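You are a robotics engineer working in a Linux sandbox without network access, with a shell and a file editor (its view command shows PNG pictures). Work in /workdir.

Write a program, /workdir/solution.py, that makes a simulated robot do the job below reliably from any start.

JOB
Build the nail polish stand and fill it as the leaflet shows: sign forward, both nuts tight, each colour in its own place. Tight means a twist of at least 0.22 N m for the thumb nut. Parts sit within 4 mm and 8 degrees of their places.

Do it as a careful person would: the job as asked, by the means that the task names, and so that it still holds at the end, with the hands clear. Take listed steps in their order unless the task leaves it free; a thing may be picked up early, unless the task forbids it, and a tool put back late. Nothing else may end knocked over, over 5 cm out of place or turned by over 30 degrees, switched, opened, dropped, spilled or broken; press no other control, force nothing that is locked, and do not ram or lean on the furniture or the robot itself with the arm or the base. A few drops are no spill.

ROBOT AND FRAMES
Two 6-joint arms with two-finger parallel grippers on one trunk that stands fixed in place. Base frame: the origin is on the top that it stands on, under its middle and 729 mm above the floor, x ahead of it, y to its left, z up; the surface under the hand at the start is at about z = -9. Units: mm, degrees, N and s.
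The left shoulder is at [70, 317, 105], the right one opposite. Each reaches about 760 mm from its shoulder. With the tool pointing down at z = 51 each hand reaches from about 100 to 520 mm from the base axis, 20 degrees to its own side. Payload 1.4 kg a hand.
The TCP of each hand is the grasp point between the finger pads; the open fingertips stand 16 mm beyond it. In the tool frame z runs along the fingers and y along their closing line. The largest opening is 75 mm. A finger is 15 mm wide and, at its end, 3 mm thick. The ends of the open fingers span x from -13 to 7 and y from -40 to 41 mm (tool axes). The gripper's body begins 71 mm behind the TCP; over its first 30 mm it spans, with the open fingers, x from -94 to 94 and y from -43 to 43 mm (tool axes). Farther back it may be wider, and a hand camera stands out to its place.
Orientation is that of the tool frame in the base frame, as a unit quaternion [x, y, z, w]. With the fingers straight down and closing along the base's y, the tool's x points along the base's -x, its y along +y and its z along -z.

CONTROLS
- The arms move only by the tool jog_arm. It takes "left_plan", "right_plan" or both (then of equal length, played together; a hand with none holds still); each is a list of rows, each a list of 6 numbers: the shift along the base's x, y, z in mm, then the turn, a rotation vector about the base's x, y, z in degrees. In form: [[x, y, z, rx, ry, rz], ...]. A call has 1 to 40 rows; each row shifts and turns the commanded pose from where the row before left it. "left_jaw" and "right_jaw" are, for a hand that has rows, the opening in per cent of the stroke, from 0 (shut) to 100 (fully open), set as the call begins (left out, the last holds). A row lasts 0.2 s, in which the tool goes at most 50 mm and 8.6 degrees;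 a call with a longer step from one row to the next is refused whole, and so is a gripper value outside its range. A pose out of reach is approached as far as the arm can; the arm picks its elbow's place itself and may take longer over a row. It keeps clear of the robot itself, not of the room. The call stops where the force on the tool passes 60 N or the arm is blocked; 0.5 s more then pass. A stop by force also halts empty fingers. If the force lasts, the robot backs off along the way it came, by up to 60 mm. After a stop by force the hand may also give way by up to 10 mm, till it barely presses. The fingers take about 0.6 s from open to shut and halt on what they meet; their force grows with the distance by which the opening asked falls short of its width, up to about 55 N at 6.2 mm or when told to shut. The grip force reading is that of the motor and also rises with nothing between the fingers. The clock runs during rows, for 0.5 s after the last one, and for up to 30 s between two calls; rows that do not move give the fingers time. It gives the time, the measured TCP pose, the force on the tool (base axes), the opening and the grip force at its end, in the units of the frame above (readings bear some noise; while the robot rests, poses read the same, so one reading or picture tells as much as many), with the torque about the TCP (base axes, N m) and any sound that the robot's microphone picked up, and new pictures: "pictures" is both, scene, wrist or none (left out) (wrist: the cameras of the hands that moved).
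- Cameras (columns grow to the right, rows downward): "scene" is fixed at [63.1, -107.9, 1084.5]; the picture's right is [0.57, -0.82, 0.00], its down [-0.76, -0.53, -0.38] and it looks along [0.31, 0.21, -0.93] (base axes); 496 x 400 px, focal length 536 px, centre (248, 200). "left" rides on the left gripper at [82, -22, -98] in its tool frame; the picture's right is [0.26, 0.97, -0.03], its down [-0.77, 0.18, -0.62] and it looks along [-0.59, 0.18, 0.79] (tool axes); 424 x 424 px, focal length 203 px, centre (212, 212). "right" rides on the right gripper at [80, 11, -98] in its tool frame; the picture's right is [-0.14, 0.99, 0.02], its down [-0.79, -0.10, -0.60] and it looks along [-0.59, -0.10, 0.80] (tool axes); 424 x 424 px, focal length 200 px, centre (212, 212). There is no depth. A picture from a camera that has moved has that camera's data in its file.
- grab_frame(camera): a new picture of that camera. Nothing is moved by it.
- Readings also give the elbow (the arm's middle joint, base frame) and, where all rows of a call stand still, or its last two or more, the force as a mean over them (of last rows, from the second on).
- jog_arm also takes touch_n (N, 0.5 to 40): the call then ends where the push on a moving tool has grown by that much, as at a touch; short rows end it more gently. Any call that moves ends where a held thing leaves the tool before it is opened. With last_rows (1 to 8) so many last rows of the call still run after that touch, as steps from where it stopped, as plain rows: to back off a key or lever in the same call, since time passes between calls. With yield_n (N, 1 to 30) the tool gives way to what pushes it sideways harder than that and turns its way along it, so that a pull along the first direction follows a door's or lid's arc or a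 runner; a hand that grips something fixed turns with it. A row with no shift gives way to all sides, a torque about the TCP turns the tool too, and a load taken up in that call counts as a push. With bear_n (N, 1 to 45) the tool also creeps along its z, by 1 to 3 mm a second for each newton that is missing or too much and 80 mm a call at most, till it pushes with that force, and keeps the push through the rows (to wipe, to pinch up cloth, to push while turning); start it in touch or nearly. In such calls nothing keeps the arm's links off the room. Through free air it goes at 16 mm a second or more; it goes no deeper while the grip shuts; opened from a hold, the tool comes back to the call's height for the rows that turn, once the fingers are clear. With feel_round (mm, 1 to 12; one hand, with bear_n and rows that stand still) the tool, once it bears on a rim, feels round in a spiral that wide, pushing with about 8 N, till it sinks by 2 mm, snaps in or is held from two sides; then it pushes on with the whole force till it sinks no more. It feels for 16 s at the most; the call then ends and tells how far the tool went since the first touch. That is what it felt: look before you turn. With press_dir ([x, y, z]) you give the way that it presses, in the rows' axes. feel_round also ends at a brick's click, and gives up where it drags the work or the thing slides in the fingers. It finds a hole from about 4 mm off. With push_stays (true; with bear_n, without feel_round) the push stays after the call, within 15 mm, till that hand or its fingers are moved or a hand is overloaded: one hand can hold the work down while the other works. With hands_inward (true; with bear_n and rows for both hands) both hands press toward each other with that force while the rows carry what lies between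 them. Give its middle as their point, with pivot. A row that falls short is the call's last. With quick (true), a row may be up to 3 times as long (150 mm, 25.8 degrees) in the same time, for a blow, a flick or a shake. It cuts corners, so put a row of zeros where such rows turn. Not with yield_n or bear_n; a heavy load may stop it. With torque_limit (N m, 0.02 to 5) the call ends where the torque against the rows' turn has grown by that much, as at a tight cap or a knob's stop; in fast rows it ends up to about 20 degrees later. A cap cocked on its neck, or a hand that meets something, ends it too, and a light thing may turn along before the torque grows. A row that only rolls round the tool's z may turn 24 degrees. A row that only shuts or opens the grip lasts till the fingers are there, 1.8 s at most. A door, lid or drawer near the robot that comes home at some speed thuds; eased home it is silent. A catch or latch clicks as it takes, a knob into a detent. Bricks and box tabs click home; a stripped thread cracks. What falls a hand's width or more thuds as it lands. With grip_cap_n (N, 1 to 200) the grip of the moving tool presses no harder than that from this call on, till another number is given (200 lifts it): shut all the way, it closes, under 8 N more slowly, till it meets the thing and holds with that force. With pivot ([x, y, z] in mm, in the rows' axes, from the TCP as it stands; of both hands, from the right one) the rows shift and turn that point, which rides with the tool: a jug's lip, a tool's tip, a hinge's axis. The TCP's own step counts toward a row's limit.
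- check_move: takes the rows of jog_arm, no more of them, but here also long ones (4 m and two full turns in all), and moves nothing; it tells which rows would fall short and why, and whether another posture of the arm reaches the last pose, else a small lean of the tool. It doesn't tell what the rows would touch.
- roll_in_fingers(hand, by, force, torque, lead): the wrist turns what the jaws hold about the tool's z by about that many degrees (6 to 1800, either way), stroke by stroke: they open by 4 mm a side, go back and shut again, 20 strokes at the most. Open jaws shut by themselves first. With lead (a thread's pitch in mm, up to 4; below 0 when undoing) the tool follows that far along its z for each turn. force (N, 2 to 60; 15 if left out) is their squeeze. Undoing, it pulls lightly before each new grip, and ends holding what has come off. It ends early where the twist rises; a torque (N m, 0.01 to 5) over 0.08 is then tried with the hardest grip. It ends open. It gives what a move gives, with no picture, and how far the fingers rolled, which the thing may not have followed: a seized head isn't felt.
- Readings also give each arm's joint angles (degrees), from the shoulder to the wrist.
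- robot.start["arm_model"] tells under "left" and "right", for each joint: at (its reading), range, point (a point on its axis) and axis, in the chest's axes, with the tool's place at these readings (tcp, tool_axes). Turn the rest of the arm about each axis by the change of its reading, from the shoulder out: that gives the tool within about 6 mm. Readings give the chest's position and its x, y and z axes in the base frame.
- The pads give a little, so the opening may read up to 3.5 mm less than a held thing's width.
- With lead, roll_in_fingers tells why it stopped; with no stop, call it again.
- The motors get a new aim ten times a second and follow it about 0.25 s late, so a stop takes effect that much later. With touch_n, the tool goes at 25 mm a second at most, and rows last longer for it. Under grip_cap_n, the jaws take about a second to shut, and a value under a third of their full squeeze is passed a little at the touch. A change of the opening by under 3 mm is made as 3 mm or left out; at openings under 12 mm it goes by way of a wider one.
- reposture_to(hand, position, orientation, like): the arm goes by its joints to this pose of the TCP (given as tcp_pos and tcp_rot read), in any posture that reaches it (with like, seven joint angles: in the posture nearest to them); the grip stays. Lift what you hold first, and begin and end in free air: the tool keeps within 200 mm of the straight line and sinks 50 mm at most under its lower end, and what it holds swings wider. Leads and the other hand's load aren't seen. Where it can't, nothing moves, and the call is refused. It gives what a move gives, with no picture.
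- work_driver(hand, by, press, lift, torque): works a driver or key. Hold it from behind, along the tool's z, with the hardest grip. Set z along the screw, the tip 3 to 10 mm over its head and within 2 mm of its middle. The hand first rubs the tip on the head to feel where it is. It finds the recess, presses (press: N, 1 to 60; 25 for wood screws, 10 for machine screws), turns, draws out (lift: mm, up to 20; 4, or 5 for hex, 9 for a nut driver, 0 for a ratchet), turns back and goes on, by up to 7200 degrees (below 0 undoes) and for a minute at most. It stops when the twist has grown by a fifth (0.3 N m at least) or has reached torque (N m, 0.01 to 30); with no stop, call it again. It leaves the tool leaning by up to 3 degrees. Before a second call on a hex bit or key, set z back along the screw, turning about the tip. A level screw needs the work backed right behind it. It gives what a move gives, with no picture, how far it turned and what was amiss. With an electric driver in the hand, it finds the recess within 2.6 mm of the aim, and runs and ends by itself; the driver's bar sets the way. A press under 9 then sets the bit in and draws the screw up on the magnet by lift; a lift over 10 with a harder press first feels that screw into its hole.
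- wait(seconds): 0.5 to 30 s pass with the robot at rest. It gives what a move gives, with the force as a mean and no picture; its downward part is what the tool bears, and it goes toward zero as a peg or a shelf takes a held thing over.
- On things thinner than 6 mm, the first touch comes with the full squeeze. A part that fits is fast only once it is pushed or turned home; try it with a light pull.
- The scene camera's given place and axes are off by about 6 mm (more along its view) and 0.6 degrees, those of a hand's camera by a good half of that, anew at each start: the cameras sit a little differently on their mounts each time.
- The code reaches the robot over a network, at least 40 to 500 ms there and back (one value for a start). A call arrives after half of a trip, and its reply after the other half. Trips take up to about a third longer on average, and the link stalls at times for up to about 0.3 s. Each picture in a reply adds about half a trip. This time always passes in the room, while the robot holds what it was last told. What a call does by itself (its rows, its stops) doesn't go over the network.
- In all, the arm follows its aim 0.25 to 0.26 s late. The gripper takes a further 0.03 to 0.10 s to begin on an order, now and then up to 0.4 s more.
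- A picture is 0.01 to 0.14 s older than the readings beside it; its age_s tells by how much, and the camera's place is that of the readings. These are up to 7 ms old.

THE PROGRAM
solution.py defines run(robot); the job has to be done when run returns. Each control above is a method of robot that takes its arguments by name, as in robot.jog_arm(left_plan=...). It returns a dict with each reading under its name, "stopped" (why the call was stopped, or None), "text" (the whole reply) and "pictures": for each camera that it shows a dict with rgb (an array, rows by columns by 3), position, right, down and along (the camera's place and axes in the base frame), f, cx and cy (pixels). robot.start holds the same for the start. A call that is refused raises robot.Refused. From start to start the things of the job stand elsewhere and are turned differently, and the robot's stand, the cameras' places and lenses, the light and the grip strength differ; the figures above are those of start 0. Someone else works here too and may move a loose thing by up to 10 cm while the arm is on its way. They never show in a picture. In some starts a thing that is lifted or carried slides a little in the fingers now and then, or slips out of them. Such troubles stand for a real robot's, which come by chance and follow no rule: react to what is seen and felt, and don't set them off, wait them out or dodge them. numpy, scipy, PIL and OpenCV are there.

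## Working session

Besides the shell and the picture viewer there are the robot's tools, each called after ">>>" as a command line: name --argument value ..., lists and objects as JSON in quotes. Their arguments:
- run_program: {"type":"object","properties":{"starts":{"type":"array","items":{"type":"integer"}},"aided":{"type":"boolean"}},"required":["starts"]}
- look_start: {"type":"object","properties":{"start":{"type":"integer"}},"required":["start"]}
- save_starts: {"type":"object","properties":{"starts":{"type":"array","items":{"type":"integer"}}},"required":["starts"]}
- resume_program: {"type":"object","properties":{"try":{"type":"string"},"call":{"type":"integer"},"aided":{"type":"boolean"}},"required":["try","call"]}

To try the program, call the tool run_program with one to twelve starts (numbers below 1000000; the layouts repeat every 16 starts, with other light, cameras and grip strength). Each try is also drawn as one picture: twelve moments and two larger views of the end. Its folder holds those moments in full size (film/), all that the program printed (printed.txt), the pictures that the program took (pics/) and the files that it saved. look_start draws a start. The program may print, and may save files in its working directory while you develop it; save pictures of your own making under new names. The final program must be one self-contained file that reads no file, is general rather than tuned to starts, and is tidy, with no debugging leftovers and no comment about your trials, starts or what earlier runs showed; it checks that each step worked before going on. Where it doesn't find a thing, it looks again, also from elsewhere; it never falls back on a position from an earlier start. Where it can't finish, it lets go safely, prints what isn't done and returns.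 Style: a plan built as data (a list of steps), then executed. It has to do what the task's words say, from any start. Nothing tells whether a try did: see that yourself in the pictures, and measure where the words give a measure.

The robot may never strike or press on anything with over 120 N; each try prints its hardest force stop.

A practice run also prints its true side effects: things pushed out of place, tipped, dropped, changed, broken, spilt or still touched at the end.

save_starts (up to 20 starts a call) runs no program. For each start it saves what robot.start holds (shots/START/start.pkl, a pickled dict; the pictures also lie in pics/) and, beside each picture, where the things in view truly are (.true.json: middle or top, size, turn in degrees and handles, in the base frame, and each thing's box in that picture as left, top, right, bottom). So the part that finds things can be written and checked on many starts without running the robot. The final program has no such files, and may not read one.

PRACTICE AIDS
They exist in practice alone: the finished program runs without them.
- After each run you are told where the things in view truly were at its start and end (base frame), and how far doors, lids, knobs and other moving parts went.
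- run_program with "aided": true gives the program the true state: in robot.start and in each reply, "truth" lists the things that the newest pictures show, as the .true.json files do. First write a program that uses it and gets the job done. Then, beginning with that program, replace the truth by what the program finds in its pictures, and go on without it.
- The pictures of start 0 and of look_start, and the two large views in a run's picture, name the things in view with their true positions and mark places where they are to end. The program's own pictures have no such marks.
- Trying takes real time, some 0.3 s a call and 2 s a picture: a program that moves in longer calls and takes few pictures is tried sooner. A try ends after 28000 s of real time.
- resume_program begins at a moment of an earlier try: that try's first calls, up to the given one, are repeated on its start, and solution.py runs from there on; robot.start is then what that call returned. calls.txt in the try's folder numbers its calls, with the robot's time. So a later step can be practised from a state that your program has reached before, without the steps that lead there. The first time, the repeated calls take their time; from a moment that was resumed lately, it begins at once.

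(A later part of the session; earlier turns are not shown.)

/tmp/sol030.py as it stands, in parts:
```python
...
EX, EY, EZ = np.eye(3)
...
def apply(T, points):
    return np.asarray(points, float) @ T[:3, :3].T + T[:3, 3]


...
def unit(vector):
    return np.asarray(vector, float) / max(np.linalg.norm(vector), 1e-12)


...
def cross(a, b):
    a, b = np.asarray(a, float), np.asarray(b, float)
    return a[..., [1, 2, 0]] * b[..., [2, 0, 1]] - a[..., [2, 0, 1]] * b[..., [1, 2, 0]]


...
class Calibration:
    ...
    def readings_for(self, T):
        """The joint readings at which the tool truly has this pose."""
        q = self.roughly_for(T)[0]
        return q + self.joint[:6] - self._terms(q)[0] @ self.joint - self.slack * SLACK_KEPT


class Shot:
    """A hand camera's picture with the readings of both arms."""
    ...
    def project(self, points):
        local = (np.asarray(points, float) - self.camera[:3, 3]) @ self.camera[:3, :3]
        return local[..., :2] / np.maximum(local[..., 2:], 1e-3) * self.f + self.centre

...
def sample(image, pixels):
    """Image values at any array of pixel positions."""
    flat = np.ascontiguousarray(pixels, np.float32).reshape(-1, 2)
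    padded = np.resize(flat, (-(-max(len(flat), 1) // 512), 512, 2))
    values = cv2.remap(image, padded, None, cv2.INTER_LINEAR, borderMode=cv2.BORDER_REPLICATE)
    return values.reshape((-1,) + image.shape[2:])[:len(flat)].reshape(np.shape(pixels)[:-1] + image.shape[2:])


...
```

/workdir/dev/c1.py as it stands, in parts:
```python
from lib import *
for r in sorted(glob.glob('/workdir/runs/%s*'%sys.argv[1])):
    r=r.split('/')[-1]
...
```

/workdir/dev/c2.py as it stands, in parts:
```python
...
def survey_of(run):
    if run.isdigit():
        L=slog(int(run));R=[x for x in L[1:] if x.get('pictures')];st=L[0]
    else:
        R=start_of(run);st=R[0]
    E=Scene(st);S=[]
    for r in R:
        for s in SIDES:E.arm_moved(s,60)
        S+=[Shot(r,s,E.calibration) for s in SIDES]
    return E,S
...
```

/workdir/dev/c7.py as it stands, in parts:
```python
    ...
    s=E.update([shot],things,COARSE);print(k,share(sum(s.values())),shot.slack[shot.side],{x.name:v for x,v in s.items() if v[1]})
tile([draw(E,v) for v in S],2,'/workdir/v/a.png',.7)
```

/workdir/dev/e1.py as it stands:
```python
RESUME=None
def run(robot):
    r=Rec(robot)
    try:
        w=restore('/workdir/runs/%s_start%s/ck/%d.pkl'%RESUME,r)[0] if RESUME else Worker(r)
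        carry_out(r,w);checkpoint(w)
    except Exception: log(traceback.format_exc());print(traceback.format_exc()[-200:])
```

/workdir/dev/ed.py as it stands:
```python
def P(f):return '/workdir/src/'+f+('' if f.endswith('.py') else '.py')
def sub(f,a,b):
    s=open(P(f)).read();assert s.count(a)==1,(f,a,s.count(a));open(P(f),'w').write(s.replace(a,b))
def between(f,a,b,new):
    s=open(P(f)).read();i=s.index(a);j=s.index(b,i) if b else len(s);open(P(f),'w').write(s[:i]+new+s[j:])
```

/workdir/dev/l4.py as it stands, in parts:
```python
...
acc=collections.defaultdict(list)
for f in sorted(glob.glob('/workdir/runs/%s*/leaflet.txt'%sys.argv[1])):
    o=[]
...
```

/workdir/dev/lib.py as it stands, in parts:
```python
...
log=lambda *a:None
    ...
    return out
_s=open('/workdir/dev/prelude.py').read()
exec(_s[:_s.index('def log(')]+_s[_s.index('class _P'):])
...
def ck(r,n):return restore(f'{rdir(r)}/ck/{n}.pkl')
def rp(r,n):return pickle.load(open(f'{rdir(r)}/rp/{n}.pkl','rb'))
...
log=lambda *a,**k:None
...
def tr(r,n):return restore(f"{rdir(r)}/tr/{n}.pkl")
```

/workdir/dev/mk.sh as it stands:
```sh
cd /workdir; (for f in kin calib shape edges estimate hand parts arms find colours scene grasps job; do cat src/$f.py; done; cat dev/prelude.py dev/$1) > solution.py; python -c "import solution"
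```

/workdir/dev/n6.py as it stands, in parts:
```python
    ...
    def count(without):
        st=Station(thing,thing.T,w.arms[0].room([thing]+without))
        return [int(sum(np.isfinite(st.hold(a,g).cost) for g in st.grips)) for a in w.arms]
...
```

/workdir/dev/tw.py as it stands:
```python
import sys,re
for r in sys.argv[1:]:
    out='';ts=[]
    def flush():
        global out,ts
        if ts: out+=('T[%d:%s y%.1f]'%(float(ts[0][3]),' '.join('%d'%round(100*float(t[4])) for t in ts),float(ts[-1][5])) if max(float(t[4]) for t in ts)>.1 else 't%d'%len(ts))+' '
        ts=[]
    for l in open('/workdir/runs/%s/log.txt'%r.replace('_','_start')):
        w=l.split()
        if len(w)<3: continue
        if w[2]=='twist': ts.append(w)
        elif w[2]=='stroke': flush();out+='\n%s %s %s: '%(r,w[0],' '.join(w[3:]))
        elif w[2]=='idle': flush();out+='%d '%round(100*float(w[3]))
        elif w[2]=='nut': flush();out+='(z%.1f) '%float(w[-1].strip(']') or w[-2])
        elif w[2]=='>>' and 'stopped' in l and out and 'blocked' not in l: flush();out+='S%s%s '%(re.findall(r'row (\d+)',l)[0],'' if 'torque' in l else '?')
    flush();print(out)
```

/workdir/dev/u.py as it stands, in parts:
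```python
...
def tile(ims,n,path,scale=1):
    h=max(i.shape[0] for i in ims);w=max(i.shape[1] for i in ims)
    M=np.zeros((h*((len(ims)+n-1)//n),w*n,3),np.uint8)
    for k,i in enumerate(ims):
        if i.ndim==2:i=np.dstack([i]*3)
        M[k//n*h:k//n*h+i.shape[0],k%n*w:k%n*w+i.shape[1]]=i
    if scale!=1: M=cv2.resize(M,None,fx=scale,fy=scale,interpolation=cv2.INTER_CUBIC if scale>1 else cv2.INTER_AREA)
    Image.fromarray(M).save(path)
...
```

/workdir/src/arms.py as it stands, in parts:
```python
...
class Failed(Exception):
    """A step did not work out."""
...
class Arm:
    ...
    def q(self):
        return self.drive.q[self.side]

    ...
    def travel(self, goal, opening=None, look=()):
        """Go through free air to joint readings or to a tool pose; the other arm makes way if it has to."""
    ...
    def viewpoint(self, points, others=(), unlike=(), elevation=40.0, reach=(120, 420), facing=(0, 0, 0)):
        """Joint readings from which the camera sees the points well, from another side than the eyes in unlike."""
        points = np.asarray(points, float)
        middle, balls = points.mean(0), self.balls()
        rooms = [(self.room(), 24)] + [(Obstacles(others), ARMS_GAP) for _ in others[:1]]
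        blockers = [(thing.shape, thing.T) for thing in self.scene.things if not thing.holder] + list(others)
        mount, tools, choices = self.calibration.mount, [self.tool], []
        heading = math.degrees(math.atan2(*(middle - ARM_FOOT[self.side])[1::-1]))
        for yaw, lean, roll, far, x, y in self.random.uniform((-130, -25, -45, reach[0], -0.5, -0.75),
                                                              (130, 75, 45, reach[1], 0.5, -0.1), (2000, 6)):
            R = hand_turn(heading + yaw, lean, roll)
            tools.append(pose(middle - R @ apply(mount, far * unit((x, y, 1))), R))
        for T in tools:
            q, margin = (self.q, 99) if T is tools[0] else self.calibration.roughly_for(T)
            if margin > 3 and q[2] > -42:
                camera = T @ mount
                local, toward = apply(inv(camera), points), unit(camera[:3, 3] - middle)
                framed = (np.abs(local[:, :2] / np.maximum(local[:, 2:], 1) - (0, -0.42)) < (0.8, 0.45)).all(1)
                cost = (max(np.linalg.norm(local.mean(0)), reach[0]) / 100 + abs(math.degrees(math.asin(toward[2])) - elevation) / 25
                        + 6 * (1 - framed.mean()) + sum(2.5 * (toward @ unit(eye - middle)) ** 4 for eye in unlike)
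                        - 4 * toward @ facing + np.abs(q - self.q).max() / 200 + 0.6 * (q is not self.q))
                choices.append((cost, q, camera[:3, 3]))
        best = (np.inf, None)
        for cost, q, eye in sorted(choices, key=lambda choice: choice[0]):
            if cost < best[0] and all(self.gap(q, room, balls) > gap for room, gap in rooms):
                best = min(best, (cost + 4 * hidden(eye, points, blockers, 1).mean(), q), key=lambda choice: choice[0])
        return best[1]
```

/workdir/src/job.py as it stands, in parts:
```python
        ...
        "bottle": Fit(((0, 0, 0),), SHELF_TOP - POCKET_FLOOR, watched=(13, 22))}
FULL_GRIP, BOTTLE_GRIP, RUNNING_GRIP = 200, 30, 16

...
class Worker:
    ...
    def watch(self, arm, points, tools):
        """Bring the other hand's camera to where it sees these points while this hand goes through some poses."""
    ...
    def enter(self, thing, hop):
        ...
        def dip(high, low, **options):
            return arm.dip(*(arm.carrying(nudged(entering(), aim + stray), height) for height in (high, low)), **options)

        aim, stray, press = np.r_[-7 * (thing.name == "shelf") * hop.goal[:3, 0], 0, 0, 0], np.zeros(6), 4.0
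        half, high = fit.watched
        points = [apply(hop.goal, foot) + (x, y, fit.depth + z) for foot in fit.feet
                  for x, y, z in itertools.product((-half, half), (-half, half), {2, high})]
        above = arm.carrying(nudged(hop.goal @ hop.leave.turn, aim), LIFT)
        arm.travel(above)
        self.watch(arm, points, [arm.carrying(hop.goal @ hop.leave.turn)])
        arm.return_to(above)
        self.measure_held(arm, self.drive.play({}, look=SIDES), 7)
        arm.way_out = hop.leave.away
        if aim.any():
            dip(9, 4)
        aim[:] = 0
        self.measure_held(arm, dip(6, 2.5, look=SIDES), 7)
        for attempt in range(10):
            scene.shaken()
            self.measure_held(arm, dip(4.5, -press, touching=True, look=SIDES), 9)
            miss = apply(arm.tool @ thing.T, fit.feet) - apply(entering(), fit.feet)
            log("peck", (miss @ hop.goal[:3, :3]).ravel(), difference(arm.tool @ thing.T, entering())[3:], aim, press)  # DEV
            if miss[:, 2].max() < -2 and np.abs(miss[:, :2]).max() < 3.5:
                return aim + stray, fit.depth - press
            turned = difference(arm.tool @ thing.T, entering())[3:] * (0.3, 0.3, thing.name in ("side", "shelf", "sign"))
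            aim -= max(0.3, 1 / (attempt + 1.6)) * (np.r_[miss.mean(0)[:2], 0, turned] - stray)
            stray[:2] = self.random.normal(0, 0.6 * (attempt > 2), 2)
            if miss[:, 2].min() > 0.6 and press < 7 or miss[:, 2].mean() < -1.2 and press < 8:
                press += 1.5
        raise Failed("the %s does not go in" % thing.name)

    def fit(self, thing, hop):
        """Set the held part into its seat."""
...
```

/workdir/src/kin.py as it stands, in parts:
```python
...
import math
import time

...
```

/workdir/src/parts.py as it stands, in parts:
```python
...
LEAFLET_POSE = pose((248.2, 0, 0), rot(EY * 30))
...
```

```bash
cd /workdir/dev; cat > /tmp/p.py <<'E'
import sys;sys.path.insert(0,'/workdir/dev')
from ed import *
sub('job','''        arm.travel(above)
        self.watch(''','''        arm.travel(arm.calibration.readings_for(above) + SHOULDER_RAISED * (fit.depth > 10))
        self.watch(''')
sub('job','''                return aim + stray, fit.depth - press
''','''                return aim + stray, fit.depth - press
            if miss[:, 2].min() < -2 and np.abs(miss[:, :2]).max() > 6:
                raise Failed("the %s is caught beside its seat" % thing.name)
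''')
sub('job','''FULL_GRIP, BOTTLE_GRIP''','''SHOULDER_RAISED = np.array([0, -1.5, 0, 0, 0, 0])  # the arm may end a long move low
FULL_GRIP, BOTTLE_GRIP''')
sub('arms','''+ 0.6 * (q is not self.q))''','''+ 0.6 * (q is not self.q)
                        + max(-40 - q[1], 0) / 10)''')
E
python /tmp/p.py; cat > f1.py <<'E'
# leaflet panel and final stand of each start of a run
from lib import *
ims=[]
for d in sorted(glob.glob('/workdir/runs/%s*'%sys.argv[1]))[int(sys.argv[2]):int(sys.argv[3])]:
    r=d.split('/')[-1]
    if not os.path.exists(d+'/leaflet.txt'):continue
    L=[l for l in open(d+'/log.txt') if ' inspect ' in l]
    if not L:continue
    n=max(int(x.split('/')[-1][:-4]) for x in glob.glob(d+'/ck/*'));w=ck(r,n)[0];E=w.scene
    k=int(open(d+'/leaflet.txt').readlines()[-1].split()[0]);R=rp(r,k);v=Shot(R,list(R['pictures'])[0],E.calibration)
    A,B=np.meshgrid(np.linspace(45,-60,250),np.linspace(60,-24,200));P=apply(E.bench@LEAFLET_POSE,np.dstack([0*A,A,B]))
    a=sample(v.rgb,v.project(P)).copy()
    E,S,t,_=tr(r,int(L[-1].split()[0]));v=min(S,key=lambda v:unit(v.camera[:3,3]-E.base.T[:3,3])@E.base.T[:3,0])
    p=apply(E.base.T,(0,0,100));z=unit(p-v.camera[:3,3]);x=unit(cross(z,EZ));y=cross(x,z)
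    A,B=np.meshgrid(np.linspace(-130,130,250),np.linspace(104,-104,200));b=sample(v.rgb,v.project(p+A[...,None]*x+B[...,None]*y))
    cv2.putText(a,r[9:],(2,14),0,.5,(255,0,0));ims.append(np.hstack([a,b]))
tile(ims,3,'/workdir/v/a.png')
E
python f1.py 034 0 12; python tw.py 034_185 034_186 034_177 | cut -c1-300
```

```text
034_185 280 7.05 left [ 0.42 0. -0.91] -307.50: (z5.2) 6 6 8 2 (z4.4) 4 4 6 6 (z3.7) 3 8 8 7 (z2.8) 4 7 6 4 (z2.0) 3 6 4 4 (z1.3) 7 5 t3 7 t3 4 (z0.6) t3 8 t3 27 T[0:37 44 y-0.1] (z0.6) (z0.7) 
034_185 474 7.67 left [ 0.42 0. -0.91] -345.00: (z4.9) 7 8 8 4 (z4.1) 7 7 7 4 (z3.3) 6 6 2 7 (z2.4) 7 7 2 7 (z1.7) 7 3 6 5 (z0.9) t3 4 t3 6 t3 6 t3 7 (z-0.0) t3 8 t3 25 T[0:40 66 y-0.1] (z-0.2) (z-0.2) 

034_186 277 9.95 left [ 0.57 0. -0.82] -337.50: (z5.0) 6 8 8 11 (z4.2) 5 9 7 4 (z3.4) 10 7 5 8 (z2.6) 4 10 0 0 (z1.9) 7 9 6 6 (z1.0) 12 t3 12 t3 9 t3 6 (z0.3) t3 11 t3 21 T[0:54 46 y0.1] (z-0.2) (z-0.2) 
034_186 473 11.18 right [ 0.57 0. -0.82] -270.00: (z5.0) 7 10 11 7 (z4.2) 3 8 8 13 (z3.4) 4 9 5 7 (z2.6) 7 5 7 8 (z1.9) 9 7 6 7 (z1.1) 7 t3 7 t3 8 t3 9 (z0.3) t3 10 t5 9 T[0:22 32 36 51 y-0.0] (z0.3) (z0.1) 

034_177 264 10.52 left [ 0.57 0. -0.82] -345.00: (z4.8) 7 6 9 5 (z3.9) 6 9 7 7 (z3.3) 7 9 12 6 (z2.6) 5 6 9 8 (z2.2) 6 5 4 7 (z1.1) 3 t3 9 t3 4 t3 7 (z0.1) t3 4 t3 19 T[0:28 39 48 y-0.2] (z-0.1) (z-0.1) 
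034_177 458 8.46 right [ 0.57 0. -0.82] -270.00: (z4.9) 5 4 8 9 (z4.2) 6 4 4 7 (z3.4) 6 5 7 6 (z2.6) 8 5 5 5 (z1.9) 7 8 7 6 (z1.1) 9 t3 6 t3 3 t3 8 (z0.3) t3 6 t3 15 T[0:22 21 28 38 37 y-0.0] (z0.7) (z0.5) 
```

View /workdir/v/a.png

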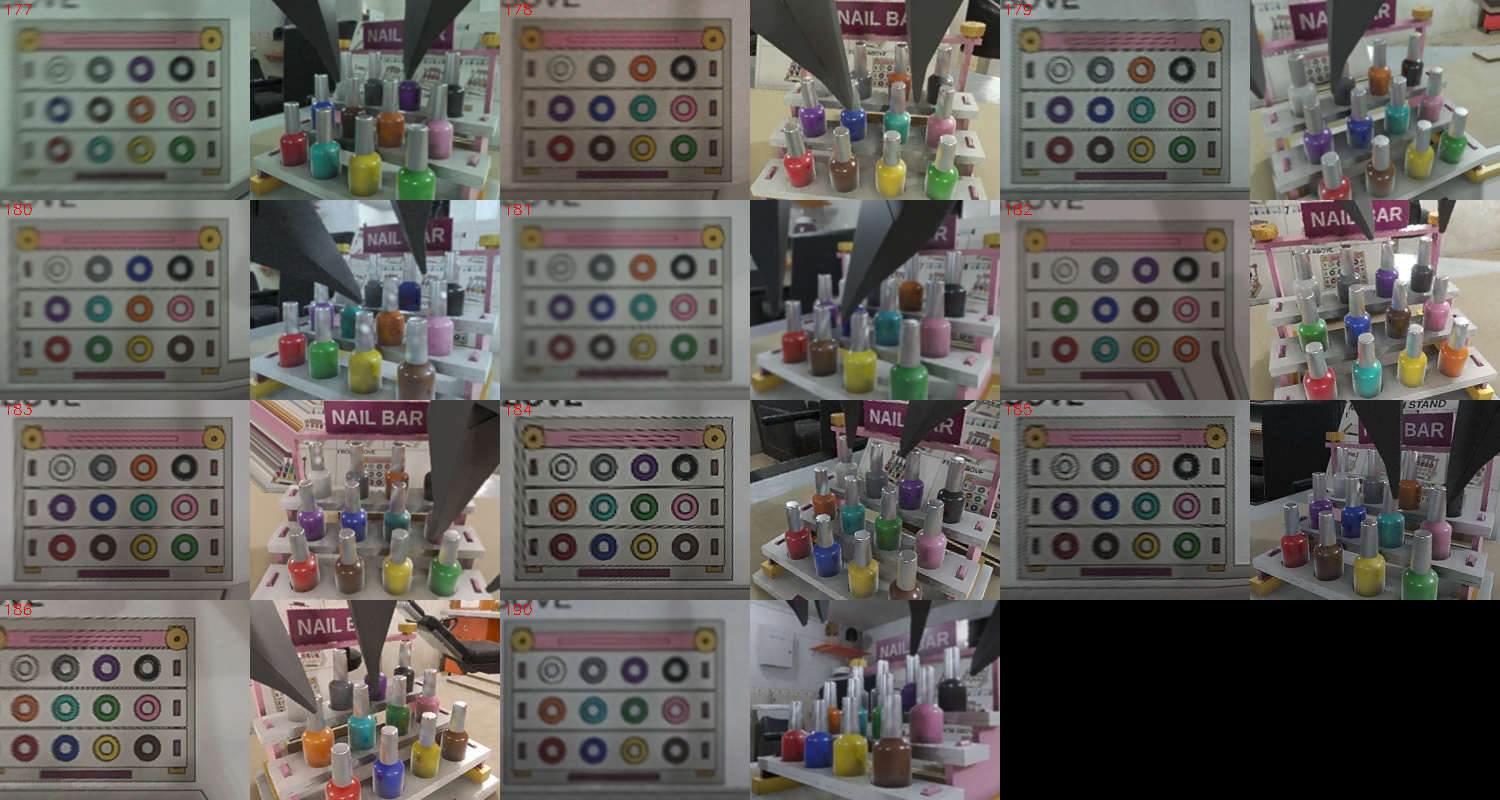

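```bash
cd /workdir; cat > dev/final.py <<'E'
# builds the tidy file: python dev/final.py [target]
import ast,re,sys,collections
text=''.join(open('/workdir/src/%s.py'%f).read() for f in 'kin calib shape edges estimate hand parts arms find colours scene grasps job'.split())
text=''.join(l for l in text.splitlines(True) if not l.rstrip().endswith('# DEV'))
open(sys.argv[1] if len(sys.argv)>1 else '/workdir/solution.py','w').write(text)
tree=ast.parse(text);words=collections.Counter(re.findall(r'\w+',text))
loads={n.id for n in ast.walk(tree) if isinstance(n,ast.Name) and isinstance(n.ctx,ast.Load)}|{n.attr for n in ast.walk(tree) if isinstance(n,ast.Attribute) and isinstance(n.ctx,ast.Load)}
for n in ast.walk(tree):
    names=[n.name] if isinstance(n,(ast.FunctionDef,ast.ClassDef)) else [(a.asname or a.name) for a in n.names] if isinstance(n,(ast.Import,ast.ImportFrom)) else [n.attr] if isinstance(n,ast.Attribute) else [n.id] if isinstance(n,ast.Name) else []
    for x in names:
        if x not in loads and x not in('_','run','__init__'):print('unused',x,n.lineno)
    if isinstance(n,ast.FunctionDef):
        used={m.id for m in ast.walk(n) if isinstance(m,ast.Name) and isinstance(m.ctx,ast.Load)}
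        for x in {m.id for m in ast.walk(n) if isinstance(m,ast.Name)}|{a.arg for a in n.args.args}:
            if x not in used and x not in('_','self'):print('unused local',x,'in',n.name)
import builtins
defined={n.id for n in ast.walk(tree) if isinstance(n,ast.Name) and isinstance(n.ctx,ast.Store)}|{n.name for n in ast.walk(tree) if isinstance(n,(ast.FunctionDef,ast.ClassDef,ast.ExceptHandler))}|{n.arg for n in ast.walk(tree) if isinstance(n,ast.arg)}|{n.asname or n.name for n in ast.walk(tree) if isinstance(n,ast.alias)}
print('undefined',{n.id for n in ast.walk(tree) if isinstance(n,ast.Name)}-defined-set(dir(builtins)),'lines',text.count('\n'),'longest',max(map(len,text.splitlines())))
E
sed -i 's/^import time$/import time  # DEV/' src/kin.py; python dev/final.py /tmp/final.py; rm -rf runs/034_*/pics; sh dev/mk.sh e1.py; tar czf src_035.tgz src
```

```text
unused local support in find
undefined set() lines 2655 longest 136
```

>>> run_program --starts '[187,188,191,192,193,194,195,196,199,200,205,206]'

```text
start 187: the program ran to its end; ended at 1795 s after 904 calls; force stops 0; side effects: none; picture: runs/035_start187/film.png
truly, at the start (base frame, mm): stepped side middle [450.0, 72.0, 92.0], turned -12.0 degrees; stepped side middle [530.0, 80.0, 92.0], turned -11.0 degrees; polish shelf middle [249.0, -295.0, 26.0], turned 81.0 degrees; polish shelf middle [311.0, -310.0, 26.0], turned -103.0 degrees; polish shelf middle [382.0, -315.0, 26.0], turned -101.0 degrees; header sign middle [437.0, -344.0, 41.0], turned 80.0 degrees; display polish bottle middle [505.0, 253.0, 45.0], turned 123.0 degrees; display polish bottle middle [427.0, 311.0, 45.0], turned 138.0 degrees; display polish bottle middle [345.0, 365.0, 45.0], turned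 -39.0 degrees; display polish bottle middle [402.0, 405.0, 45.0], turned -41.0 degrees; display polish bottle middle [428.0, 370.0, 45.0], turned 106.0 degrees; display polish bottle middle [358.0, 459.0, 45.0], turned -117.0 degrees; display polish bottle middle [539.0, 202.0, 45.0], turned -29.0 degrees; display polish bottle middle [540.0, 344.0, 45.0], turned 105.0 degrees; display polish bottle middle [559.0, 420.0, 45.0], turned 106.0 degrees; display polish bottle middle [490.0, 336.0, 45.0], turned -65.0 degrees
truly, at the end (base frame, mm): stepped side middle [357.0, 228.0, 108.0], turned -101.0 degrees; stepped side middle [318.0, 32.0, 108.0], turned -101.0 degrees; polish shelf middle [328.0, 132.0, 83.0], turned 79.0 degrees; polish shelf middle [285.0, 140.0, 58.0], turned -101.0 degrees; polish shelf middle [371.0, 123.0, 108.0], turned -101.0 degrees; header sign middle [404.0, 117.0, 193.0], turned -101.0 degrees; display polish bottle middle [298.0, 206.0, 91.0], turned 124.0 degrees; display polish bottle middle [290.0, 161.0, 91.0], turned 130.0 degrees; display polish bottle middle [281.0, 117.0, 91.0], turned -73.0 degrees; display polish bottle middle [271.0, 73.0, 91.0], turned -70.0 degrees; display polish bottle middle [342.0, 197.0, 116.0], turned 63.0 degrees; display polish bottle middle [332.0, 153.0, 116.0], turned -152.0 degrees; display polish bottle middle [324.0, 109.0, 116.0], turned -1.0 degrees; display polish bottle middle [315.0, 65.0, 116.0], turned 100.0 degrees; display polish bottle middle [385.0, 188.0, 141.0], turned 124.0 degrees; display polish bottle middle [376.0, 144.0, 141.0], turned -82.0 degrees
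A nut is tight at 0.49 N m.
A nut is tight at 0.39 N m.
The stand is built and filled.

start 188: the program ran to its end; ended at 1782 s after 919 calls; force stops 0; side effects: none; picture: runs/035_start188/film.png
truly, at the start (base frame, mm): stepped side middle [428.0, 129.0, 85.0], turned -3.0 degrees; stepped side middle [484.0, 103.0, 85.0], turned -9.0 degrees; polish shelf middle [282.0, -290.0, 18.0], turned 95.0 degrees; polish shelf middle [361.0, -310.0, 18.0], turned 97.0 degrees; polish shelf middle [434.0, -289.0, 18.0], turned 87.0 degrees; header sign middle [483.0, -298.0, 34.0], turned 84.0 degrees; display polish bottle middle [516.0, 358.0, 37.0], turned 106.0 degrees; display polish bottle middle [213.0, 305.0, 37.0], turned -154.0 degrees; display polish bottle middle [518.0, 277.0, 37.0], turned 117.0 degrees; display polish bottle middle [377.0, 346.0, 37.0], turned 86.0 degrees; display polish bottle middle [416.0, 303.0, 37.0], turned -82.0 degrees; display polish bottle middle [468.0, 294.0, 37.0], turned -25.0 degrees; display polish bottle middle [343.0, 429.0, 37.0], turned 168.0 degrees; display polish bottle middle [383.0, 450.0, 37.0], turned 160.0 degrees; display polish bottle middle [502.0, 450.0, 37.0], turned 3.0 degrees; display polish bottle middle [492.0, 404.0, 37.0], turned 90.0 degrees
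truly, at the end (base frame, mm): stepped side middle [314.0, 235.0, 101.0], turned -92.0 degrees; stepped side middle [305.0, 35.0, 101.0], turned -93.0 degrees; polish shelf middle [300.0, 135.0, 75.0], turned -92.0 degrees; polish shelf middle [257.0, 137.0, 50.0], turned -93.0 degrees; polish shelf middle [344.0, 133.0, 100.0], turned -93.0 degrees; header sign middle [376.0, 132.0, 186.0], turned -92.0 degrees; display polish bottle middle [260.0, 205.0, 83.0], turned 86.0 degrees; display polish bottle middle [258.0, 159.0, 83.0], turned 161.0 degrees; display polish bottle middle [256.0, 115.0, 83.0], turned 121.0 degrees; display polish bottle middle [253.0, 70.0, 83.0], turned 74.0 degrees; display polish bottle middle [302.0, 202.0, 108.0], turned -79.0 degrees; display polish bottle middle [301.0, 156.0, 108.0], turned -19.0 degrees; display polish bottle middle [299.0, 112.0, 108.0], turned 144.0 degrees; display polish bottle middle [297.0, 67.0, 108.0], turned 129.0 degrees; display polish bottle middle [348.0, 199.0, 133.0], turned 106.0 degrees; display polish bottle middle [346.0, 155.0, 133.0], turned 29.0 degrees
A nut is tight at 0.38 N m.
A nut is tight at 0.38 N m.
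The stand is built and filled.

start 191: the program ran to its end; ended at 1685 s after 873 calls; force stops 0; side effects: none; picture: runs/035_start191/film.png
truly, at the start (base frame, mm): stepped side middle [427.0, 102.0, 87.0], turned -15.0 degrees; stepped side middle [506.0, 87.0, 87.0], turned -10.0 degrees; polish shelf middle [232.0, -267.0, 21.0], turned 80.0 degrees; polish shelf middle [308.0, -288.0, 21.0], turned -97.0 degrees; polish shelf middle [370.0, -321.0, 21.0], turned 80.0 degrees; header sign middle [417.0, -339.0, 36.0], turned -102.0 degrees; display polish bottle middle [514.0, 422.0, 40.0], turned -104.0 degrees; display polish bottle middle [382.0, 289.0, 40.0], turned -113.0 degrees; display polish bottle middle [308.0, 338.0, 40.0], turned -81.0 degrees; display polish bottle middle [548.0, 292.0, 40.0], turned 5.0 degrees; display polish bottle middle [303.0, 292.0, 40.0], turned 104.0 degrees; display polish bottle middle [447.0, 359.0, 40.0], turned 145.0 degrees; display polish bottle middle [319.0, 462.0, 40.0], turned -34.0 degrees; display polish bottle middle [360.0, 401.0, 40.0], turned 107.0 degrees; display polish bottle middle [464.0, 426.0, 40.0], turned -5.0 degrees; display polish bottle middle [536.0, 347.0, 40.0], turned -101.0 degrees
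truly, at the end (base frame, mm): stepped side middle [329.0, 230.0, 103.0], turned -100.0 degrees; stepped side middle [296.0, 34.0, 103.0], turned -100.0 degrees; polish shelf middle [303.0, 133.0, 78.0], turned 80.0 degrees; polish shelf middle [260.0, 141.0, 53.0], turned -100.0 degrees; polish shelf middle [348.0, 126.0, 103.0], turned -100.0 degrees; header sign middle [378.0, 121.0, 188.0], turned -100.0 degrees; display polish bottle middle [272.0, 206.0, 86.0], turned -123.0 degrees; display polish bottle middle [263.0, 163.0, 86.0], turned -125.0 degrees; display polish bottle middle [256.0, 118.0, 86.0], turned 40.0 degrees; display polish bottle middle [248.0, 74.0, 86.0], turned -99.0 degrees; display polish bottle middle [315.0, 200.0, 111.0], turned 5.0 degrees; display polish bottle middle [308.0, 155.0, 111.0], turned 102.0 degrees; display polish bottle middle [300.0, 111.0, 111.0], turned 129.0 degrees; display polish bottle middle [293.0, 67.0, 111.0], turned -78.0 degrees; display polish bottle middle [360.0, 191.0, 136.0], turned 73.0 degrees; display polish bottle middle [352.0, 148.0, 136.0], turned -24.0 degrees
A nut is tight at 0.49 N m.
A nut is tight at 0.38 N m.
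The stand is built and filled.

start 192: the program ran to its end; ended at 2039 s after 1006 calls; force stops 0; side effects: none; picture: runs/035_start192/film.png
truly, at the start (base frame, mm): stepped side middle [385.0, 261.0, 85.0], turned 12.0 degrees; stepped side middle [424.0, 255.0, 85.0], turned 6.0 degrees; polish shelf middle [303.0, -195.0, 18.0], turned 98.0 degrees; polish shelf middle [383.0, -162.0, 18.0], turned 95.0 degrees; polish shelf middle [473.0, -143.0, 18.0], turned -82.0 degrees; header sign middle [545.0, -130.0, 34.0], turned -89.0 degrees; display polish bottle middle [393.0, 384.0, 37.0], turned 37.0 degrees; display polish bottle middle [327.0, 475.0, 37.0], turned 44.0 degrees; display polish bottle middle [358.0, 523.0, 37.0], turned 131.0 degrees; display polish bottle middle [236.0, 484.0, 37.0], turned 154.0 degrees; display polish bottle middle [323.0, 433.0, 37.0], turned -95.0 degrees; display polish bottle middle [117.0, 440.0, 37.0], turned 28.0 degrees; display polish bottle middle [396.0, 479.0, 37.0], turned -54.0 degrees; display polish bottle middle [114.0, 395.0, 37.0], turned -89.0 degrees; display polish bottle middle [245.0, 559.0, 37.0], turned 115.0 degrees; display polish bottle middle [281.0, 419.0, 37.0], turned 127.0 degrees
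truly, at the end (base frame, mm): stepped side middle [228.0, 342.0, 100.0], turned -78.0 degrees; stepped side middle [269.0, 146.0, 100.0], turned -78.0 degrees; polish shelf middle [196.0, 232.0, 50.0], turned 102.0 degrees; polish shelf middle [240.0, 242.0, 75.0], turned 102.0 degrees; polish shelf middle [283.0, 251.0, 100.0], turned -78.0 degrees; header sign middle [314.0, 257.0, 185.0], turned -78.0 degrees; display polish bottle middle [182.0, 298.0, 83.0], turned 80.0 degrees; display polish bottle middle [191.0, 254.0, 83.0], turned 27.0 degrees; display polish bottle middle [201.0, 210.0, 83.0], turned 101.0 degrees; display polish bottle middle [209.0, 166.0, 83.0], turned 120.0 degrees; display polish bottle middle [226.0, 309.0, 108.0], turned -86.0 degrees; display polish bottle middle [236.0, 265.0, 108.0], turned -75.0 degrees; display polish bottle middle [246.0, 219.0, 108.0], turned -66.0 degrees; display polish bottle middle [255.0, 175.0, 108.0], turned 105.0 degrees; display polish bottle middle [270.0, 316.0, 133.0], turned 70.0 degrees; display polish bottle middle [279.0, 272.0, 133.0], turned 177.0 degrees
Trying to fit the sign: the sign slipped in the fingers.
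A nut is tight at 0.39 N m.
A nut is tight at 0.40 N m.
Trying to fill pocket 4 of the middle row: the left hand does not get there.
Trying to fill pocket 4 of the middle row: the left hand does not get there.
Trying to fill pocket 4 of the middle row: left hand would fall short: row 5 (row 5: the arm would meet the robot's body; short by 5.0 mm and 0.0 degrees; no clear posture reaches the last pose from here; it does with the tool turned by [-15.0, -1.0, 1.0] degrees about the base axes).
The stand is built and filled.

start 193: the program ran to its end; ended at 1971 s after 902 calls; force stops 0; side effects: none; picture: runs/035_start193/film.png
truly, at the start (base frame, mm): stepped side middle [454.0, 74.0, 86.0], turned -3.0 degrees; stepped side middle [499.0, 85.0, 86.0], turned -1.0 degrees; polish shelf middle [280.0, -342.0, 19.0], turned 87.0 degrees; polish shelf middle [345.0, -339.0, 19.0], turned 85.0 degrees; polish shelf middle [420.0, -359.0, 19.0], turned -100.0 degrees; header sign middle [498.0, -334.0, 35.0], turned -92.0 degrees; display polish bottle middle [325.0, 376.0, 38.0], turned 25.0 degrees; display polish bottle middle [510.0, 189.0, 38.0], turned 59.0 degrees; display polish bottle middle [419.0, 401.0, 38.0], turned 88.0 degrees; display polish bottle middle [506.0, 398.0, 38.0], turned -159.0 degrees; display polish bottle middle [523.0, 327.0, 38.0], turned 104.0 degrees; display polish bottle middle [240.0, 385.0, 38.0], turned -114.0 degrees; display polish bottle middle [452.0, 221.0, 38.0], turned 69.0 degrees; display polish bottle middle [437.0, 331.0, 38.0], turned 110.0 degrees; display polish bottle middle [313.0, 326.0, 38.0], turned 169.0 degrees; display polish bottle middle [424.0, 261.0, 38.0], turned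 107.0 degrees
truly, at the end (base frame, mm): stepped side middle [324.0, 193.0, 102.0], turned -93.0 degrees; stepped side middle [313.0, -6.0, 102.0], turned -93.0 degrees; polish shelf middle [265.0, 96.0, 51.0], turned -93.0 degrees; polish shelf middle [309.0, 94.0, 76.0], turned -93.0 degrees; polish shelf middle [353.0, 92.0, 101.0], turned 87.0 degrees; header sign middle [385.0, 90.0, 187.0], turned -93.0 degrees; display polish bottle middle [269.0, 163.0, 84.0], turned 8.0 degrees; display polish bottle middle [266.0, 118.0, 84.0], turned 89.0 degrees; display polish bottle middle [263.0, 73.0, 84.0], turned 76.0 degrees; display polish bottle middle [260.0, 29.0, 84.0], turned -172.0 degrees; display polish bottle middle [313.0, 161.0, 109.0], turned 100.0 degrees; display polish bottle middle [310.0, 116.0, 109.0], turned -165.0 degrees; display polish bottle middle [308.0, 71.0, 109.0], turned 134.0 degrees; display polish bottle middle [304.0, 26.0, 109.0], turned 101.0 degrees; display polish bottle middle [357.0, 158.0, 134.0], turned 157.0 degrees; display polish bottle middle [353.0, 113.0, 134.0], turned 120.0 degrees
A nut is tight at 0.40 N m.
A nut is tight at 0.39 N m.
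The stand is built and filled.

start 194: the simulator could not run this start; take another

start 195: the program ran to its end; ended at 2346 s after 1017 calls; force stops 0; side effects: none; picture: runs/035_start195/film.png
truly, at the start (base frame, mm): stepped side middle [397.0, 107.0, 84.0], turned 2.0 degrees; stepped side middle [456.0, 115.0, 84.0], turned 4.0 degrees; polish shelf middle [285.0, -308.0, 18.0], turned 88.0 degrees; polish shelf middle [354.0, -331.0, 18.0], turned -97.0 degrees; polish shelf middle [433.0, -319.0, 18.0], turned 92.0 degrees; header sign middle [496.0, -296.0, 33.0], turned 100.0 degrees; display polish bottle middle [421.0, 449.0, 37.0], turned 19.0 degrees; display polish bottle middle [387.0, 262.0, 37.0], turned 64.0 degrees; display polish bottle middle [262.0, 391.0, 37.0], turned 27.0 degrees; display polish bottle middle [405.0, 353.0, 37.0], turned 90.0 degrees; display polish bottle middle [454.0, 294.0, 37.0], turned 118.0 degrees; display polish bottle middle [180.0, 295.0, 37.0], turned 128.0 degrees; display polish bottle middle [340.0, 421.0, 37.0], turned 58.0 degrees; display polish bottle middle [317.0, 376.0, 37.0], turned 2.0 degrees; display polish bottle middle [266.0, 284.0, 37.0], turned -1.0 degrees; display polish bottle middle [460.0, 380.0, 37.0], turned 24.0 degrees
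truly, at the end (base frame, mm): stepped side middle [272.0, 220.0, 100.0], turned -88.0 degrees; stepped side middle [279.0, 20.0, 100.0], turned -88.0 degrees; polish shelf middle [223.0, 119.0, 50.0], turned -88.0 degrees; polish shelf middle [266.0, 120.0, 75.0], turned 92.0 degrees; polish shelf middle [311.0, 122.0, 100.0], turned -88.0 degrees; header sign middle [343.0, 122.0, 185.0], turned -88.0 degrees; display polish bottle middle [222.0, 186.0, 83.0], turned -19.0 degrees; display polish bottle middle [224.0, 141.0, 83.0], turned -61.0 degrees; display polish bottle middle [224.0, 96.0, 83.0], turned 7.0 degrees; display polish bottle middle [226.0, 51.0, 83.0], turned 88.0 degrees; display polish bottle middle [265.0, 187.0, 108.0], turned 100.0 degrees; display polish bottle middle [265.0, 143.0, 108.0], turned 88.0 degrees; display polish bottle middle [267.0, 98.0, 108.0], turned 37.0 degrees; display polish bottle middle [269.0, 52.0, 108.0], turned -10.0 degrees; display polish bottle middle [310.0, 188.0, 133.0], turned 40.0 degrees; display polish bottle middle [311.0, 145.0, 133.0], turned 7.0 degrees
A nut is tight at 0.40 N m.
Trying to put on the right nut: the nut does not go in.
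A nut is tight at 0.38 N m.
The stand is built and filled.

start 196: the program ran to its end; ended at 1706 s after 902 calls; force stops 0; side effects: none; picture: runs/035_start196/film.png
truly, at the start (base frame, mm): stepped side middle [489.0, 43.0, 85.0], turned -12.0 degrees; stepped side middle [534.0, 53.0, 85.0], turned -7.0 degrees; polish shelf middle [271.0, -344.0, 19.0], turned 83.0 degrees; polish shelf middle [344.0, -353.0, 19.0], turned 83.0 degrees; polish shelf middle [421.0, -350.0, 19.0], turned 88.0 degrees; header sign middle [476.0, -392.0, 34.0], turned 85.0 degrees; display polish bottle middle [485.0, 181.0, 38.0], turned -102.0 degrees; display polish bottle middle [356.0, 398.0, 38.0], turned 111.0 degrees; display polish bottle middle [480.0, 338.0, 38.0], turned 117.0 degrees; display polish bottle middle [327.0, 312.0, 38.0], turned -161.0 degrees; display polish bottle middle [487.0, 380.0, 38.0], turned 25.0 degrees; display polish bottle middle [562.0, 261.0, 38.0], turned -157.0 degrees; display polish bottle middle [519.0, 159.0, 38.0], turned 104.0 degrees; display polish bottle middle [466.0, 274.0, 38.0], turned -105.0 degrees; display polish bottle middle [406.0, 242.0, 38.0], turned 33.0 degrees; display polish bottle middle [540.0, 196.0, 38.0], turned -137.0 degrees
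truly, at the end (base frame, mm): stepped side middle [350.0, 188.0, 101.0], turned -97.0 degrees; stepped side middle [326.0, -11.0, 101.0], turned -97.0 degrees; polish shelf middle [328.0, 89.0, 76.0], turned -97.0 degrees; polish shelf middle [285.0, 94.0, 51.0], turned -97.0 degrees; polish shelf middle [373.0, 84.0, 101.0], turned -97.0 degrees; header sign middle [404.0, 80.0, 186.0], turned -97.0 degrees; display polish bottle middle [294.0, 160.0, 84.0], turned -28.0 degrees; display polish bottle middle [288.0, 116.0, 84.0], turned 80.0 degrees; display polish bottle middle [281.0, 71.0, 84.0], turned 105.0 degrees; display polish bottle middle [277.0, 27.0, 84.0], turned -167.0 degrees; display polish bottle middle [337.0, 155.0, 109.0], turned 47.0 degrees; display polish bottle middle [331.0, 110.0, 109.0], turned -156.0 degrees; display polish bottle middle [325.0, 66.0, 109.0], turned 146.0 degrees; display polish bottle middle [321.0, 23.0, 109.0], turned -104.0 degrees; display polish bottle middle [381.0, 150.0, 134.0], turned 63.0 degrees; display polish bottle middle [377.0, 106.0, 134.0], turned -121.0 degrees
A nut is tight at 0.42 N m.
A nut is tight at 0.45 N m.
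The stand is built and filled.

start 199: the program ran to its end; ended at 1707 s after 930 calls; force stops 0; side effects: none; picture: runs/035_start199/film.png
truly, at the start (base frame, mm): stepped side middle [423.0, 140.0, 93.0], turned -5.0 degrees; stepped side middle [470.0, 154.0, 93.0], turned -7.0 degrees; polish shelf middle [226.0, -282.0, 27.0], turned 77.0 degrees; polish shelf middle [302.0, -294.0, 27.0], turned 84.0 degrees; polish shelf middle [381.0, -293.0, 27.0], turned 86.0 degrees; header sign middle [450.0, -272.0, 42.0], turned 78.0 degrees; display polish bottle middle [345.0, 392.0, 46.0], turned 16.0 degrees; display polish bottle middle [245.0, 492.0, 46.0], turned 138.0 degrees; display polish bottle middle [353.0, 334.0, 46.0], turned -81.0 degrees; display polish bottle middle [482.0, 464.0, 46.0], turned 150.0 degrees; display polish bottle middle [250.0, 398.0, 46.0], turned -115.0 degrees; display polish bottle middle [442.0, 240.0, 46.0], turned 179.0 degrees; display polish bottle middle [503.0, 328.0, 46.0], turned -134.0 degrees; display polish bottle middle [273.0, 455.0, 46.0], turned 72.0 degrees; display polish bottle middle [430.0, 448.0, 46.0], turned -86.0 degrees; display polish bottle middle [381.0, 435.0, 46.0], turned -146.0 degrees
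truly, at the end (base frame, mm): stepped side middle [297.0, 265.0, 109.0], turned -95.0 degrees; stepped side middle [278.0, 65.0, 109.0], turned -96.0 degrees; polish shelf middle [234.0, 170.0, 59.0], turned 85.0 degrees; polish shelf middle [278.0, 165.0, 84.0], turned 85.0 degrees; polish shelf middle [322.0, 162.0, 109.0], turned 84.0 degrees; header sign middle [355.0, 159.0, 194.0], turned -95.0 degrees; display polish bottle middle [241.0, 236.0, 92.0], turned -5.0 degrees; display polish bottle middle [237.0, 192.0, 92.0], turned 79.0 degrees; display polish bottle middle [232.0, 147.0, 92.0], turned -94.0 degrees; display polish bottle middle [227.0, 102.0, 92.0], turned 125.0 degrees; display polish bottle middle [285.0, 232.0, 117.0], turned -169.0 degrees; display polish bottle middle [281.0, 188.0, 117.0], turned -102.0 degrees; display polish bottle middle [275.0, 142.0, 117.0], turned -135.0 degrees; display polish bottle middle [271.0, 98.0, 117.0], turned 26.0 degrees; display polish bottle middle [330.0, 228.0, 142.0], turned -71.0 degrees; display polish bottle middle [325.0, 183.0, 142.0], turned 168.0 degrees
A nut is tight at 0.42 N m.
A nut is tight at 0.43 N m.
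The stand is built and filled.

start 200: the program ran to its end; ended at 1832 s after 931 calls; force stops 0; side effects: none; picture: runs/035_start200/film.png
truly, at the start (base frame, mm): stepped side middle [421.0, 150.0, 85.0], turned -1.0 degrees; stepped side middle [483.0, 149.0, 85.0], turned -1.0 degrees; polish shelf middle [237.0, -279.0, 19.0], turned 74.0 degrees; polish shelf middle [337.0, -274.0, 19.0], turned 89.0 degrees; polish shelf middle [394.0, -293.0, 19.0], turned 91.0 degrees; header sign middle [468.0, -285.0, 34.0], turned 80.0 degrees; display polish bottle middle [246.0, 488.0, 38.0], turned 130.0 degrees; display polish bottle middle [487.0, 393.0, 38.0], turned -66.0 degrees; display polish bottle middle [345.0, 313.0, 38.0], turned 124.0 degrees; display polish bottle middle [200.0, 422.0, 38.0], turned 64.0 degrees; display polish bottle middle [454.0, 287.0, 38.0], turned -163.0 degrees; display polish bottle middle [195.0, 491.0, 38.0], turned -39.0 degrees; display polish bottle middle [190.0, 361.0, 38.0], turned 54.0 degrees; display polish bottle middle [370.0, 380.0, 38.0], turned 12.0 degrees; display polish bottle middle [477.0, 462.0, 38.0], turned 137.0 degrees; display polish bottle middle [440.0, 360.0, 38.0], turned 10.0 degrees
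truly, at the end (base frame, mm): stepped side middle [286.0, 264.0, 101.0], turned -91.0 degrees; stepped side middle [283.0, 64.0, 101.0], turned -91.0 degrees; polish shelf middle [231.0, 165.0, 51.0], turned 89.0 degrees; polish shelf middle [320.0, 163.0, 101.0], turned 89.0 degrees; polish shelf middle [275.0, 164.0, 76.0], turned 89.0 degrees; header sign middle [352.0, 163.0, 186.0], turned -91.0 degrees; display polish bottle middle [232.0, 231.0, 84.0], turned 83.0 degrees; display polish bottle middle [231.0, 186.0, 84.0], turned -82.0 degrees; display polish bottle middle [231.0, 141.0, 84.0], turned -174.0 degrees; display polish bottle middle [230.0, 98.0, 84.0], turned 4.0 degrees; display polish bottle middle [276.0, 231.0, 109.0], turned -135.0 degrees; display polish bottle middle [275.0, 186.0, 109.0], turned -99.0 degrees; display polish bottle middle [274.0, 141.0, 109.0], turned -4.0 degrees; display polish bottle middle [273.0, 96.0, 109.0], turned -8.0 degrees; display polish bottle middle [321.0, 230.0, 134.0], turned 92.0 degrees; display polish bottle middle [321.0, 185.0, 134.0], turned 2.0 degrees
A nut is tight at 0.38 N m.
A nut is tight at 0.40 N m.
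The stand is built and filled.

start 205: the program ran to its end; ended at 2474 s after 1219 calls; force stops 0; side effects: none; picture: runs/035_start205/film.png
truly, at the start (base frame, mm): stepped side middle [388.0, 262.0, 92.0], turned 14.0 degrees; stepped side middle [456.0, 280.0, 92.0], turned 14.0 degrees; polish shelf middle [343.0, -194.0, 26.0], turned 104.0 degrees; polish shelf middle [418.0, -169.0, 26.0], turned 104.0 degrees; polish shelf middle [479.0, -170.0, 26.0], turned 101.0 degrees; header sign middle [558.0, -151.0, 41.0], turned 90.0 degrees; display polish bottle middle [342.0, 449.0, 45.0], turned 128.0 degrees; display polish bottle middle [263.0, 501.0, 45.0], turned -147.0 degrees; display polish bottle middle [388.0, 436.0, 45.0], turned -21.0 degrees; display polish bottle middle [187.0, 492.0, 45.0], turned -34.0 degrees; display polish bottle middle [412.0, 375.0, 45.0], turned 147.0 degrees; display polish bottle middle [210.0, 421.0, 45.0], turned 54.0 degrees; display polish bottle middle [288.0, 648.0, 12.0], turned 16.0 degrees; display polish bottle middle [253.0, 417.0, 45.0], turned 69.0 degrees; display polish bottle middle [240.0, 558.0, 45.0], turned 20.0 degrees; display polish bottle middle [122.0, 395.0, 45.0], turned -65.0 degrees
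truly, at the end (base frame, mm): stepped side middle [228.0, 337.0, 108.0], turned -76.0 degrees; stepped side middle [278.0, 144.0, 108.0], turned -76.0 degrees; polish shelf middle [202.0, 228.0, 58.0], turned 104.0 degrees; polish shelf middle [245.0, 238.0, 83.0], turned 104.0 degrees; polish shelf middle [287.0, 250.0, 108.0], turned 104.0 degrees; header sign middle [317.0, 257.0, 193.0], turned -76.0 degrees; display polish bottle middle [343.0, 449.0, 45.0], turned 128.0 degrees; display polish bottle middle [263.0, 501.0, 45.0], turned -147.0 degrees; display polish bottle middle [389.0, 436.0, 45.0], turned -21.0 degrees; display polish bottle middle [187.0, 492.0, 45.0], turned -34.0 degrees; display polish bottle middle [531.0, -45.0, 45.0], turned 50.0 degrees; display polish bottle middle [210.0, 421.0, 45.0], turned 54.0 degrees; display polish bottle middle [288.0, 648.0, 12.0], turned 16.0 degrees; display polish bottle middle [254.0, 417.0, 45.0], turned 69.0 degrees; display polish bottle middle [271.0, 315.0, 141.0], turned -35.0 degrees; display polish bottle middle [283.0, 271.0, 141.0], turned -161.0 degrees
Trying to fit the middle shelf: the shelf slipped in the fingers.
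Trying to fit the back shelf: the shelf slipped in the fingers.
A nut is tight at 0.41 N m.
A nut is tight at 0.44 N m.
Trying to fill pocket 1 of the back row: the bottle slipped in the fingers.
Trying to fill pocket 1 of the back row: the bottle does not go in.
Trying to fill pocket 1 of the middle row: the bottle does not go in.
Trying to fill pocket 1 of the middle row: the bottle does not go in.
Trying to fill pocket 1 of the middle row: the bottle does not go in.
Trying to fill pocket 1 of the middle row: the bottle does not go in.
Trying to fill pocket 1 of the middle row: the bottle does not go in.
Trying to fill pocket 1 of the middle row: the bottle does not go in.
Trying to fill pocket 1 of the middle row: left hand would fall short: row 13, 14, 15 (row 13: the arm would meet the robot's body; short by 7.0 mm and 5.0 degrees; no clear posture reaches the last pose from here; it does with the tool turned by [3.0, 14.0, -6.0] degrees about the base axes).
Trying to fill pocket 1 of the middle row: the bottle does not go in.
Trying to fill pocket 1 of the middle row: the bottle does not go in.
Trying to fill pocket 1 of the middle row: left hand would fall short: row 9, 10 (row 9: the arm would meet the robot's body; short by 9.0 mm and 3.0 degrees; no clear posture reaches the last pose from here; it does with the tool turned by [0.0, 14.0, -6.0] degrees about the base axes).
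Not done: fill pocket 1 of the middle row; fill pocket 2 of the middle row; fill pocket 3 of the middle row.

start 206: the program ran to its end; ended at 2714 s after 1125 calls; force stops 0; side effects: none; picture: runs/035_start206/film.png
truly, at the start (base frame, mm): stepped side middle [383.0, 256.0, 90.0], turned 12.0 degrees; stepped side middle [444.0, 269.0, 90.0], turned 12.0 degrees; polish shelf middle [334.0, -200.0, 24.0], turned 109.0 degrees; polish shelf middle [391.0, -158.0, 24.0], turned 107.0 degrees; polish shelf middle [467.0, -160.0, 24.0], turned 102.0 degrees; header sign middle [526.0, -157.0, 39.0], turned -79.0 degrees; display polish bottle middle [416.0, 371.0, 43.0], turned 158.0 degrees; display polish bottle middle [356.0, 376.0, 43.0], turned 100.0 degrees; display polish bottle middle [309.0, 423.0, 43.0], turned 127.0 degrees; display polish bottle middle [228.0, 488.0, 43.0], turned -164.0 degrees; display polish bottle middle [130.0, 535.0, 43.0], turned -101.0 degrees; display polish bottle middle [351.0, 575.0, 43.0], turned 91.0 degrees; display polish bottle middle [296.0, 558.0, 43.0], turned 42.0 degrees; display polish bottle middle [171.0, 534.0, 43.0], turned 102.0 degrees; display polish bottle middle [196.0, 398.0, 43.0], turned 76.0 degrees; display polish bottle middle [231.0, 436.0, 43.0], turned 17.0 degrees
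truly, at the end (base frame, mm): stepped side middle [226.0, 338.0, 106.0], turned -78.0 degrees; stepped side middle [267.0, 142.0, 106.0], turned -78.0 degrees; polish shelf middle [195.0, 230.0, 56.0], turned 102.0 degrees; polish shelf middle [237.0, 238.0, 81.0], turned 102.0 degrees; polish shelf middle [282.0, 247.0, 106.0], turned 102.0 degrees; header sign middle [312.0, 254.0, 191.0], turned -78.0 degrees; display polish bottle middle [182.0, 296.0, 89.0], turned -173.0 degrees; display polish bottle middle [190.0, 252.0, 89.0], turned 173.0 degrees; display polish bottle middle [199.0, 208.0, 89.0], turned 147.0 degrees; display polish bottle middle [209.0, 164.0, 89.0], turned 67.0 degrees; display polish bottle middle [224.0, 305.0, 114.0], turned -159.0 degrees; display polish bottle middle [233.0, 260.0, 114.0], turned 62.0 degrees; display polish bottle middle [242.0, 217.0, 114.0], turned 13.0 degrees; display polish bottle middle [250.0, 172.0, 114.0], turned 48.0 degrees; display polish bottle middle [269.0, 313.0, 139.0], turned -61.0 degrees; display polish bottle middle [278.0, 269.0, 139.0], turned -40.0 degrees
Trying to fit the sign: a sign is not where it was.
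A nut is tight at 0.47 N m.
A nut is tight at 0.40 N m.
Trying to fill pocket 1 of the back row: stopped in row 8 (left hand): the held thing left the tool; the commanded pose is now the measured one.
Trying to fill pocket 1 of the back row: no grip brings the bottle to its place.
Trying to fill pocket 1 of the back row: no grip brings the bottle to its place.
Trying to fill pocket 1 of the back row: no grip brings the bottle to its place.
Trying to fill pocket 1 of the back row: left hand would fall short: row 34, 35 (row 34: the arm would meet the robot's body; short by 19.0 mm and 3.0 degrees; no clear posture reaches the last pose from here; it does with the tool turned by [-2.0, 15.0, 0.0] degrees about the base axes).
The stand is built and filled.
```

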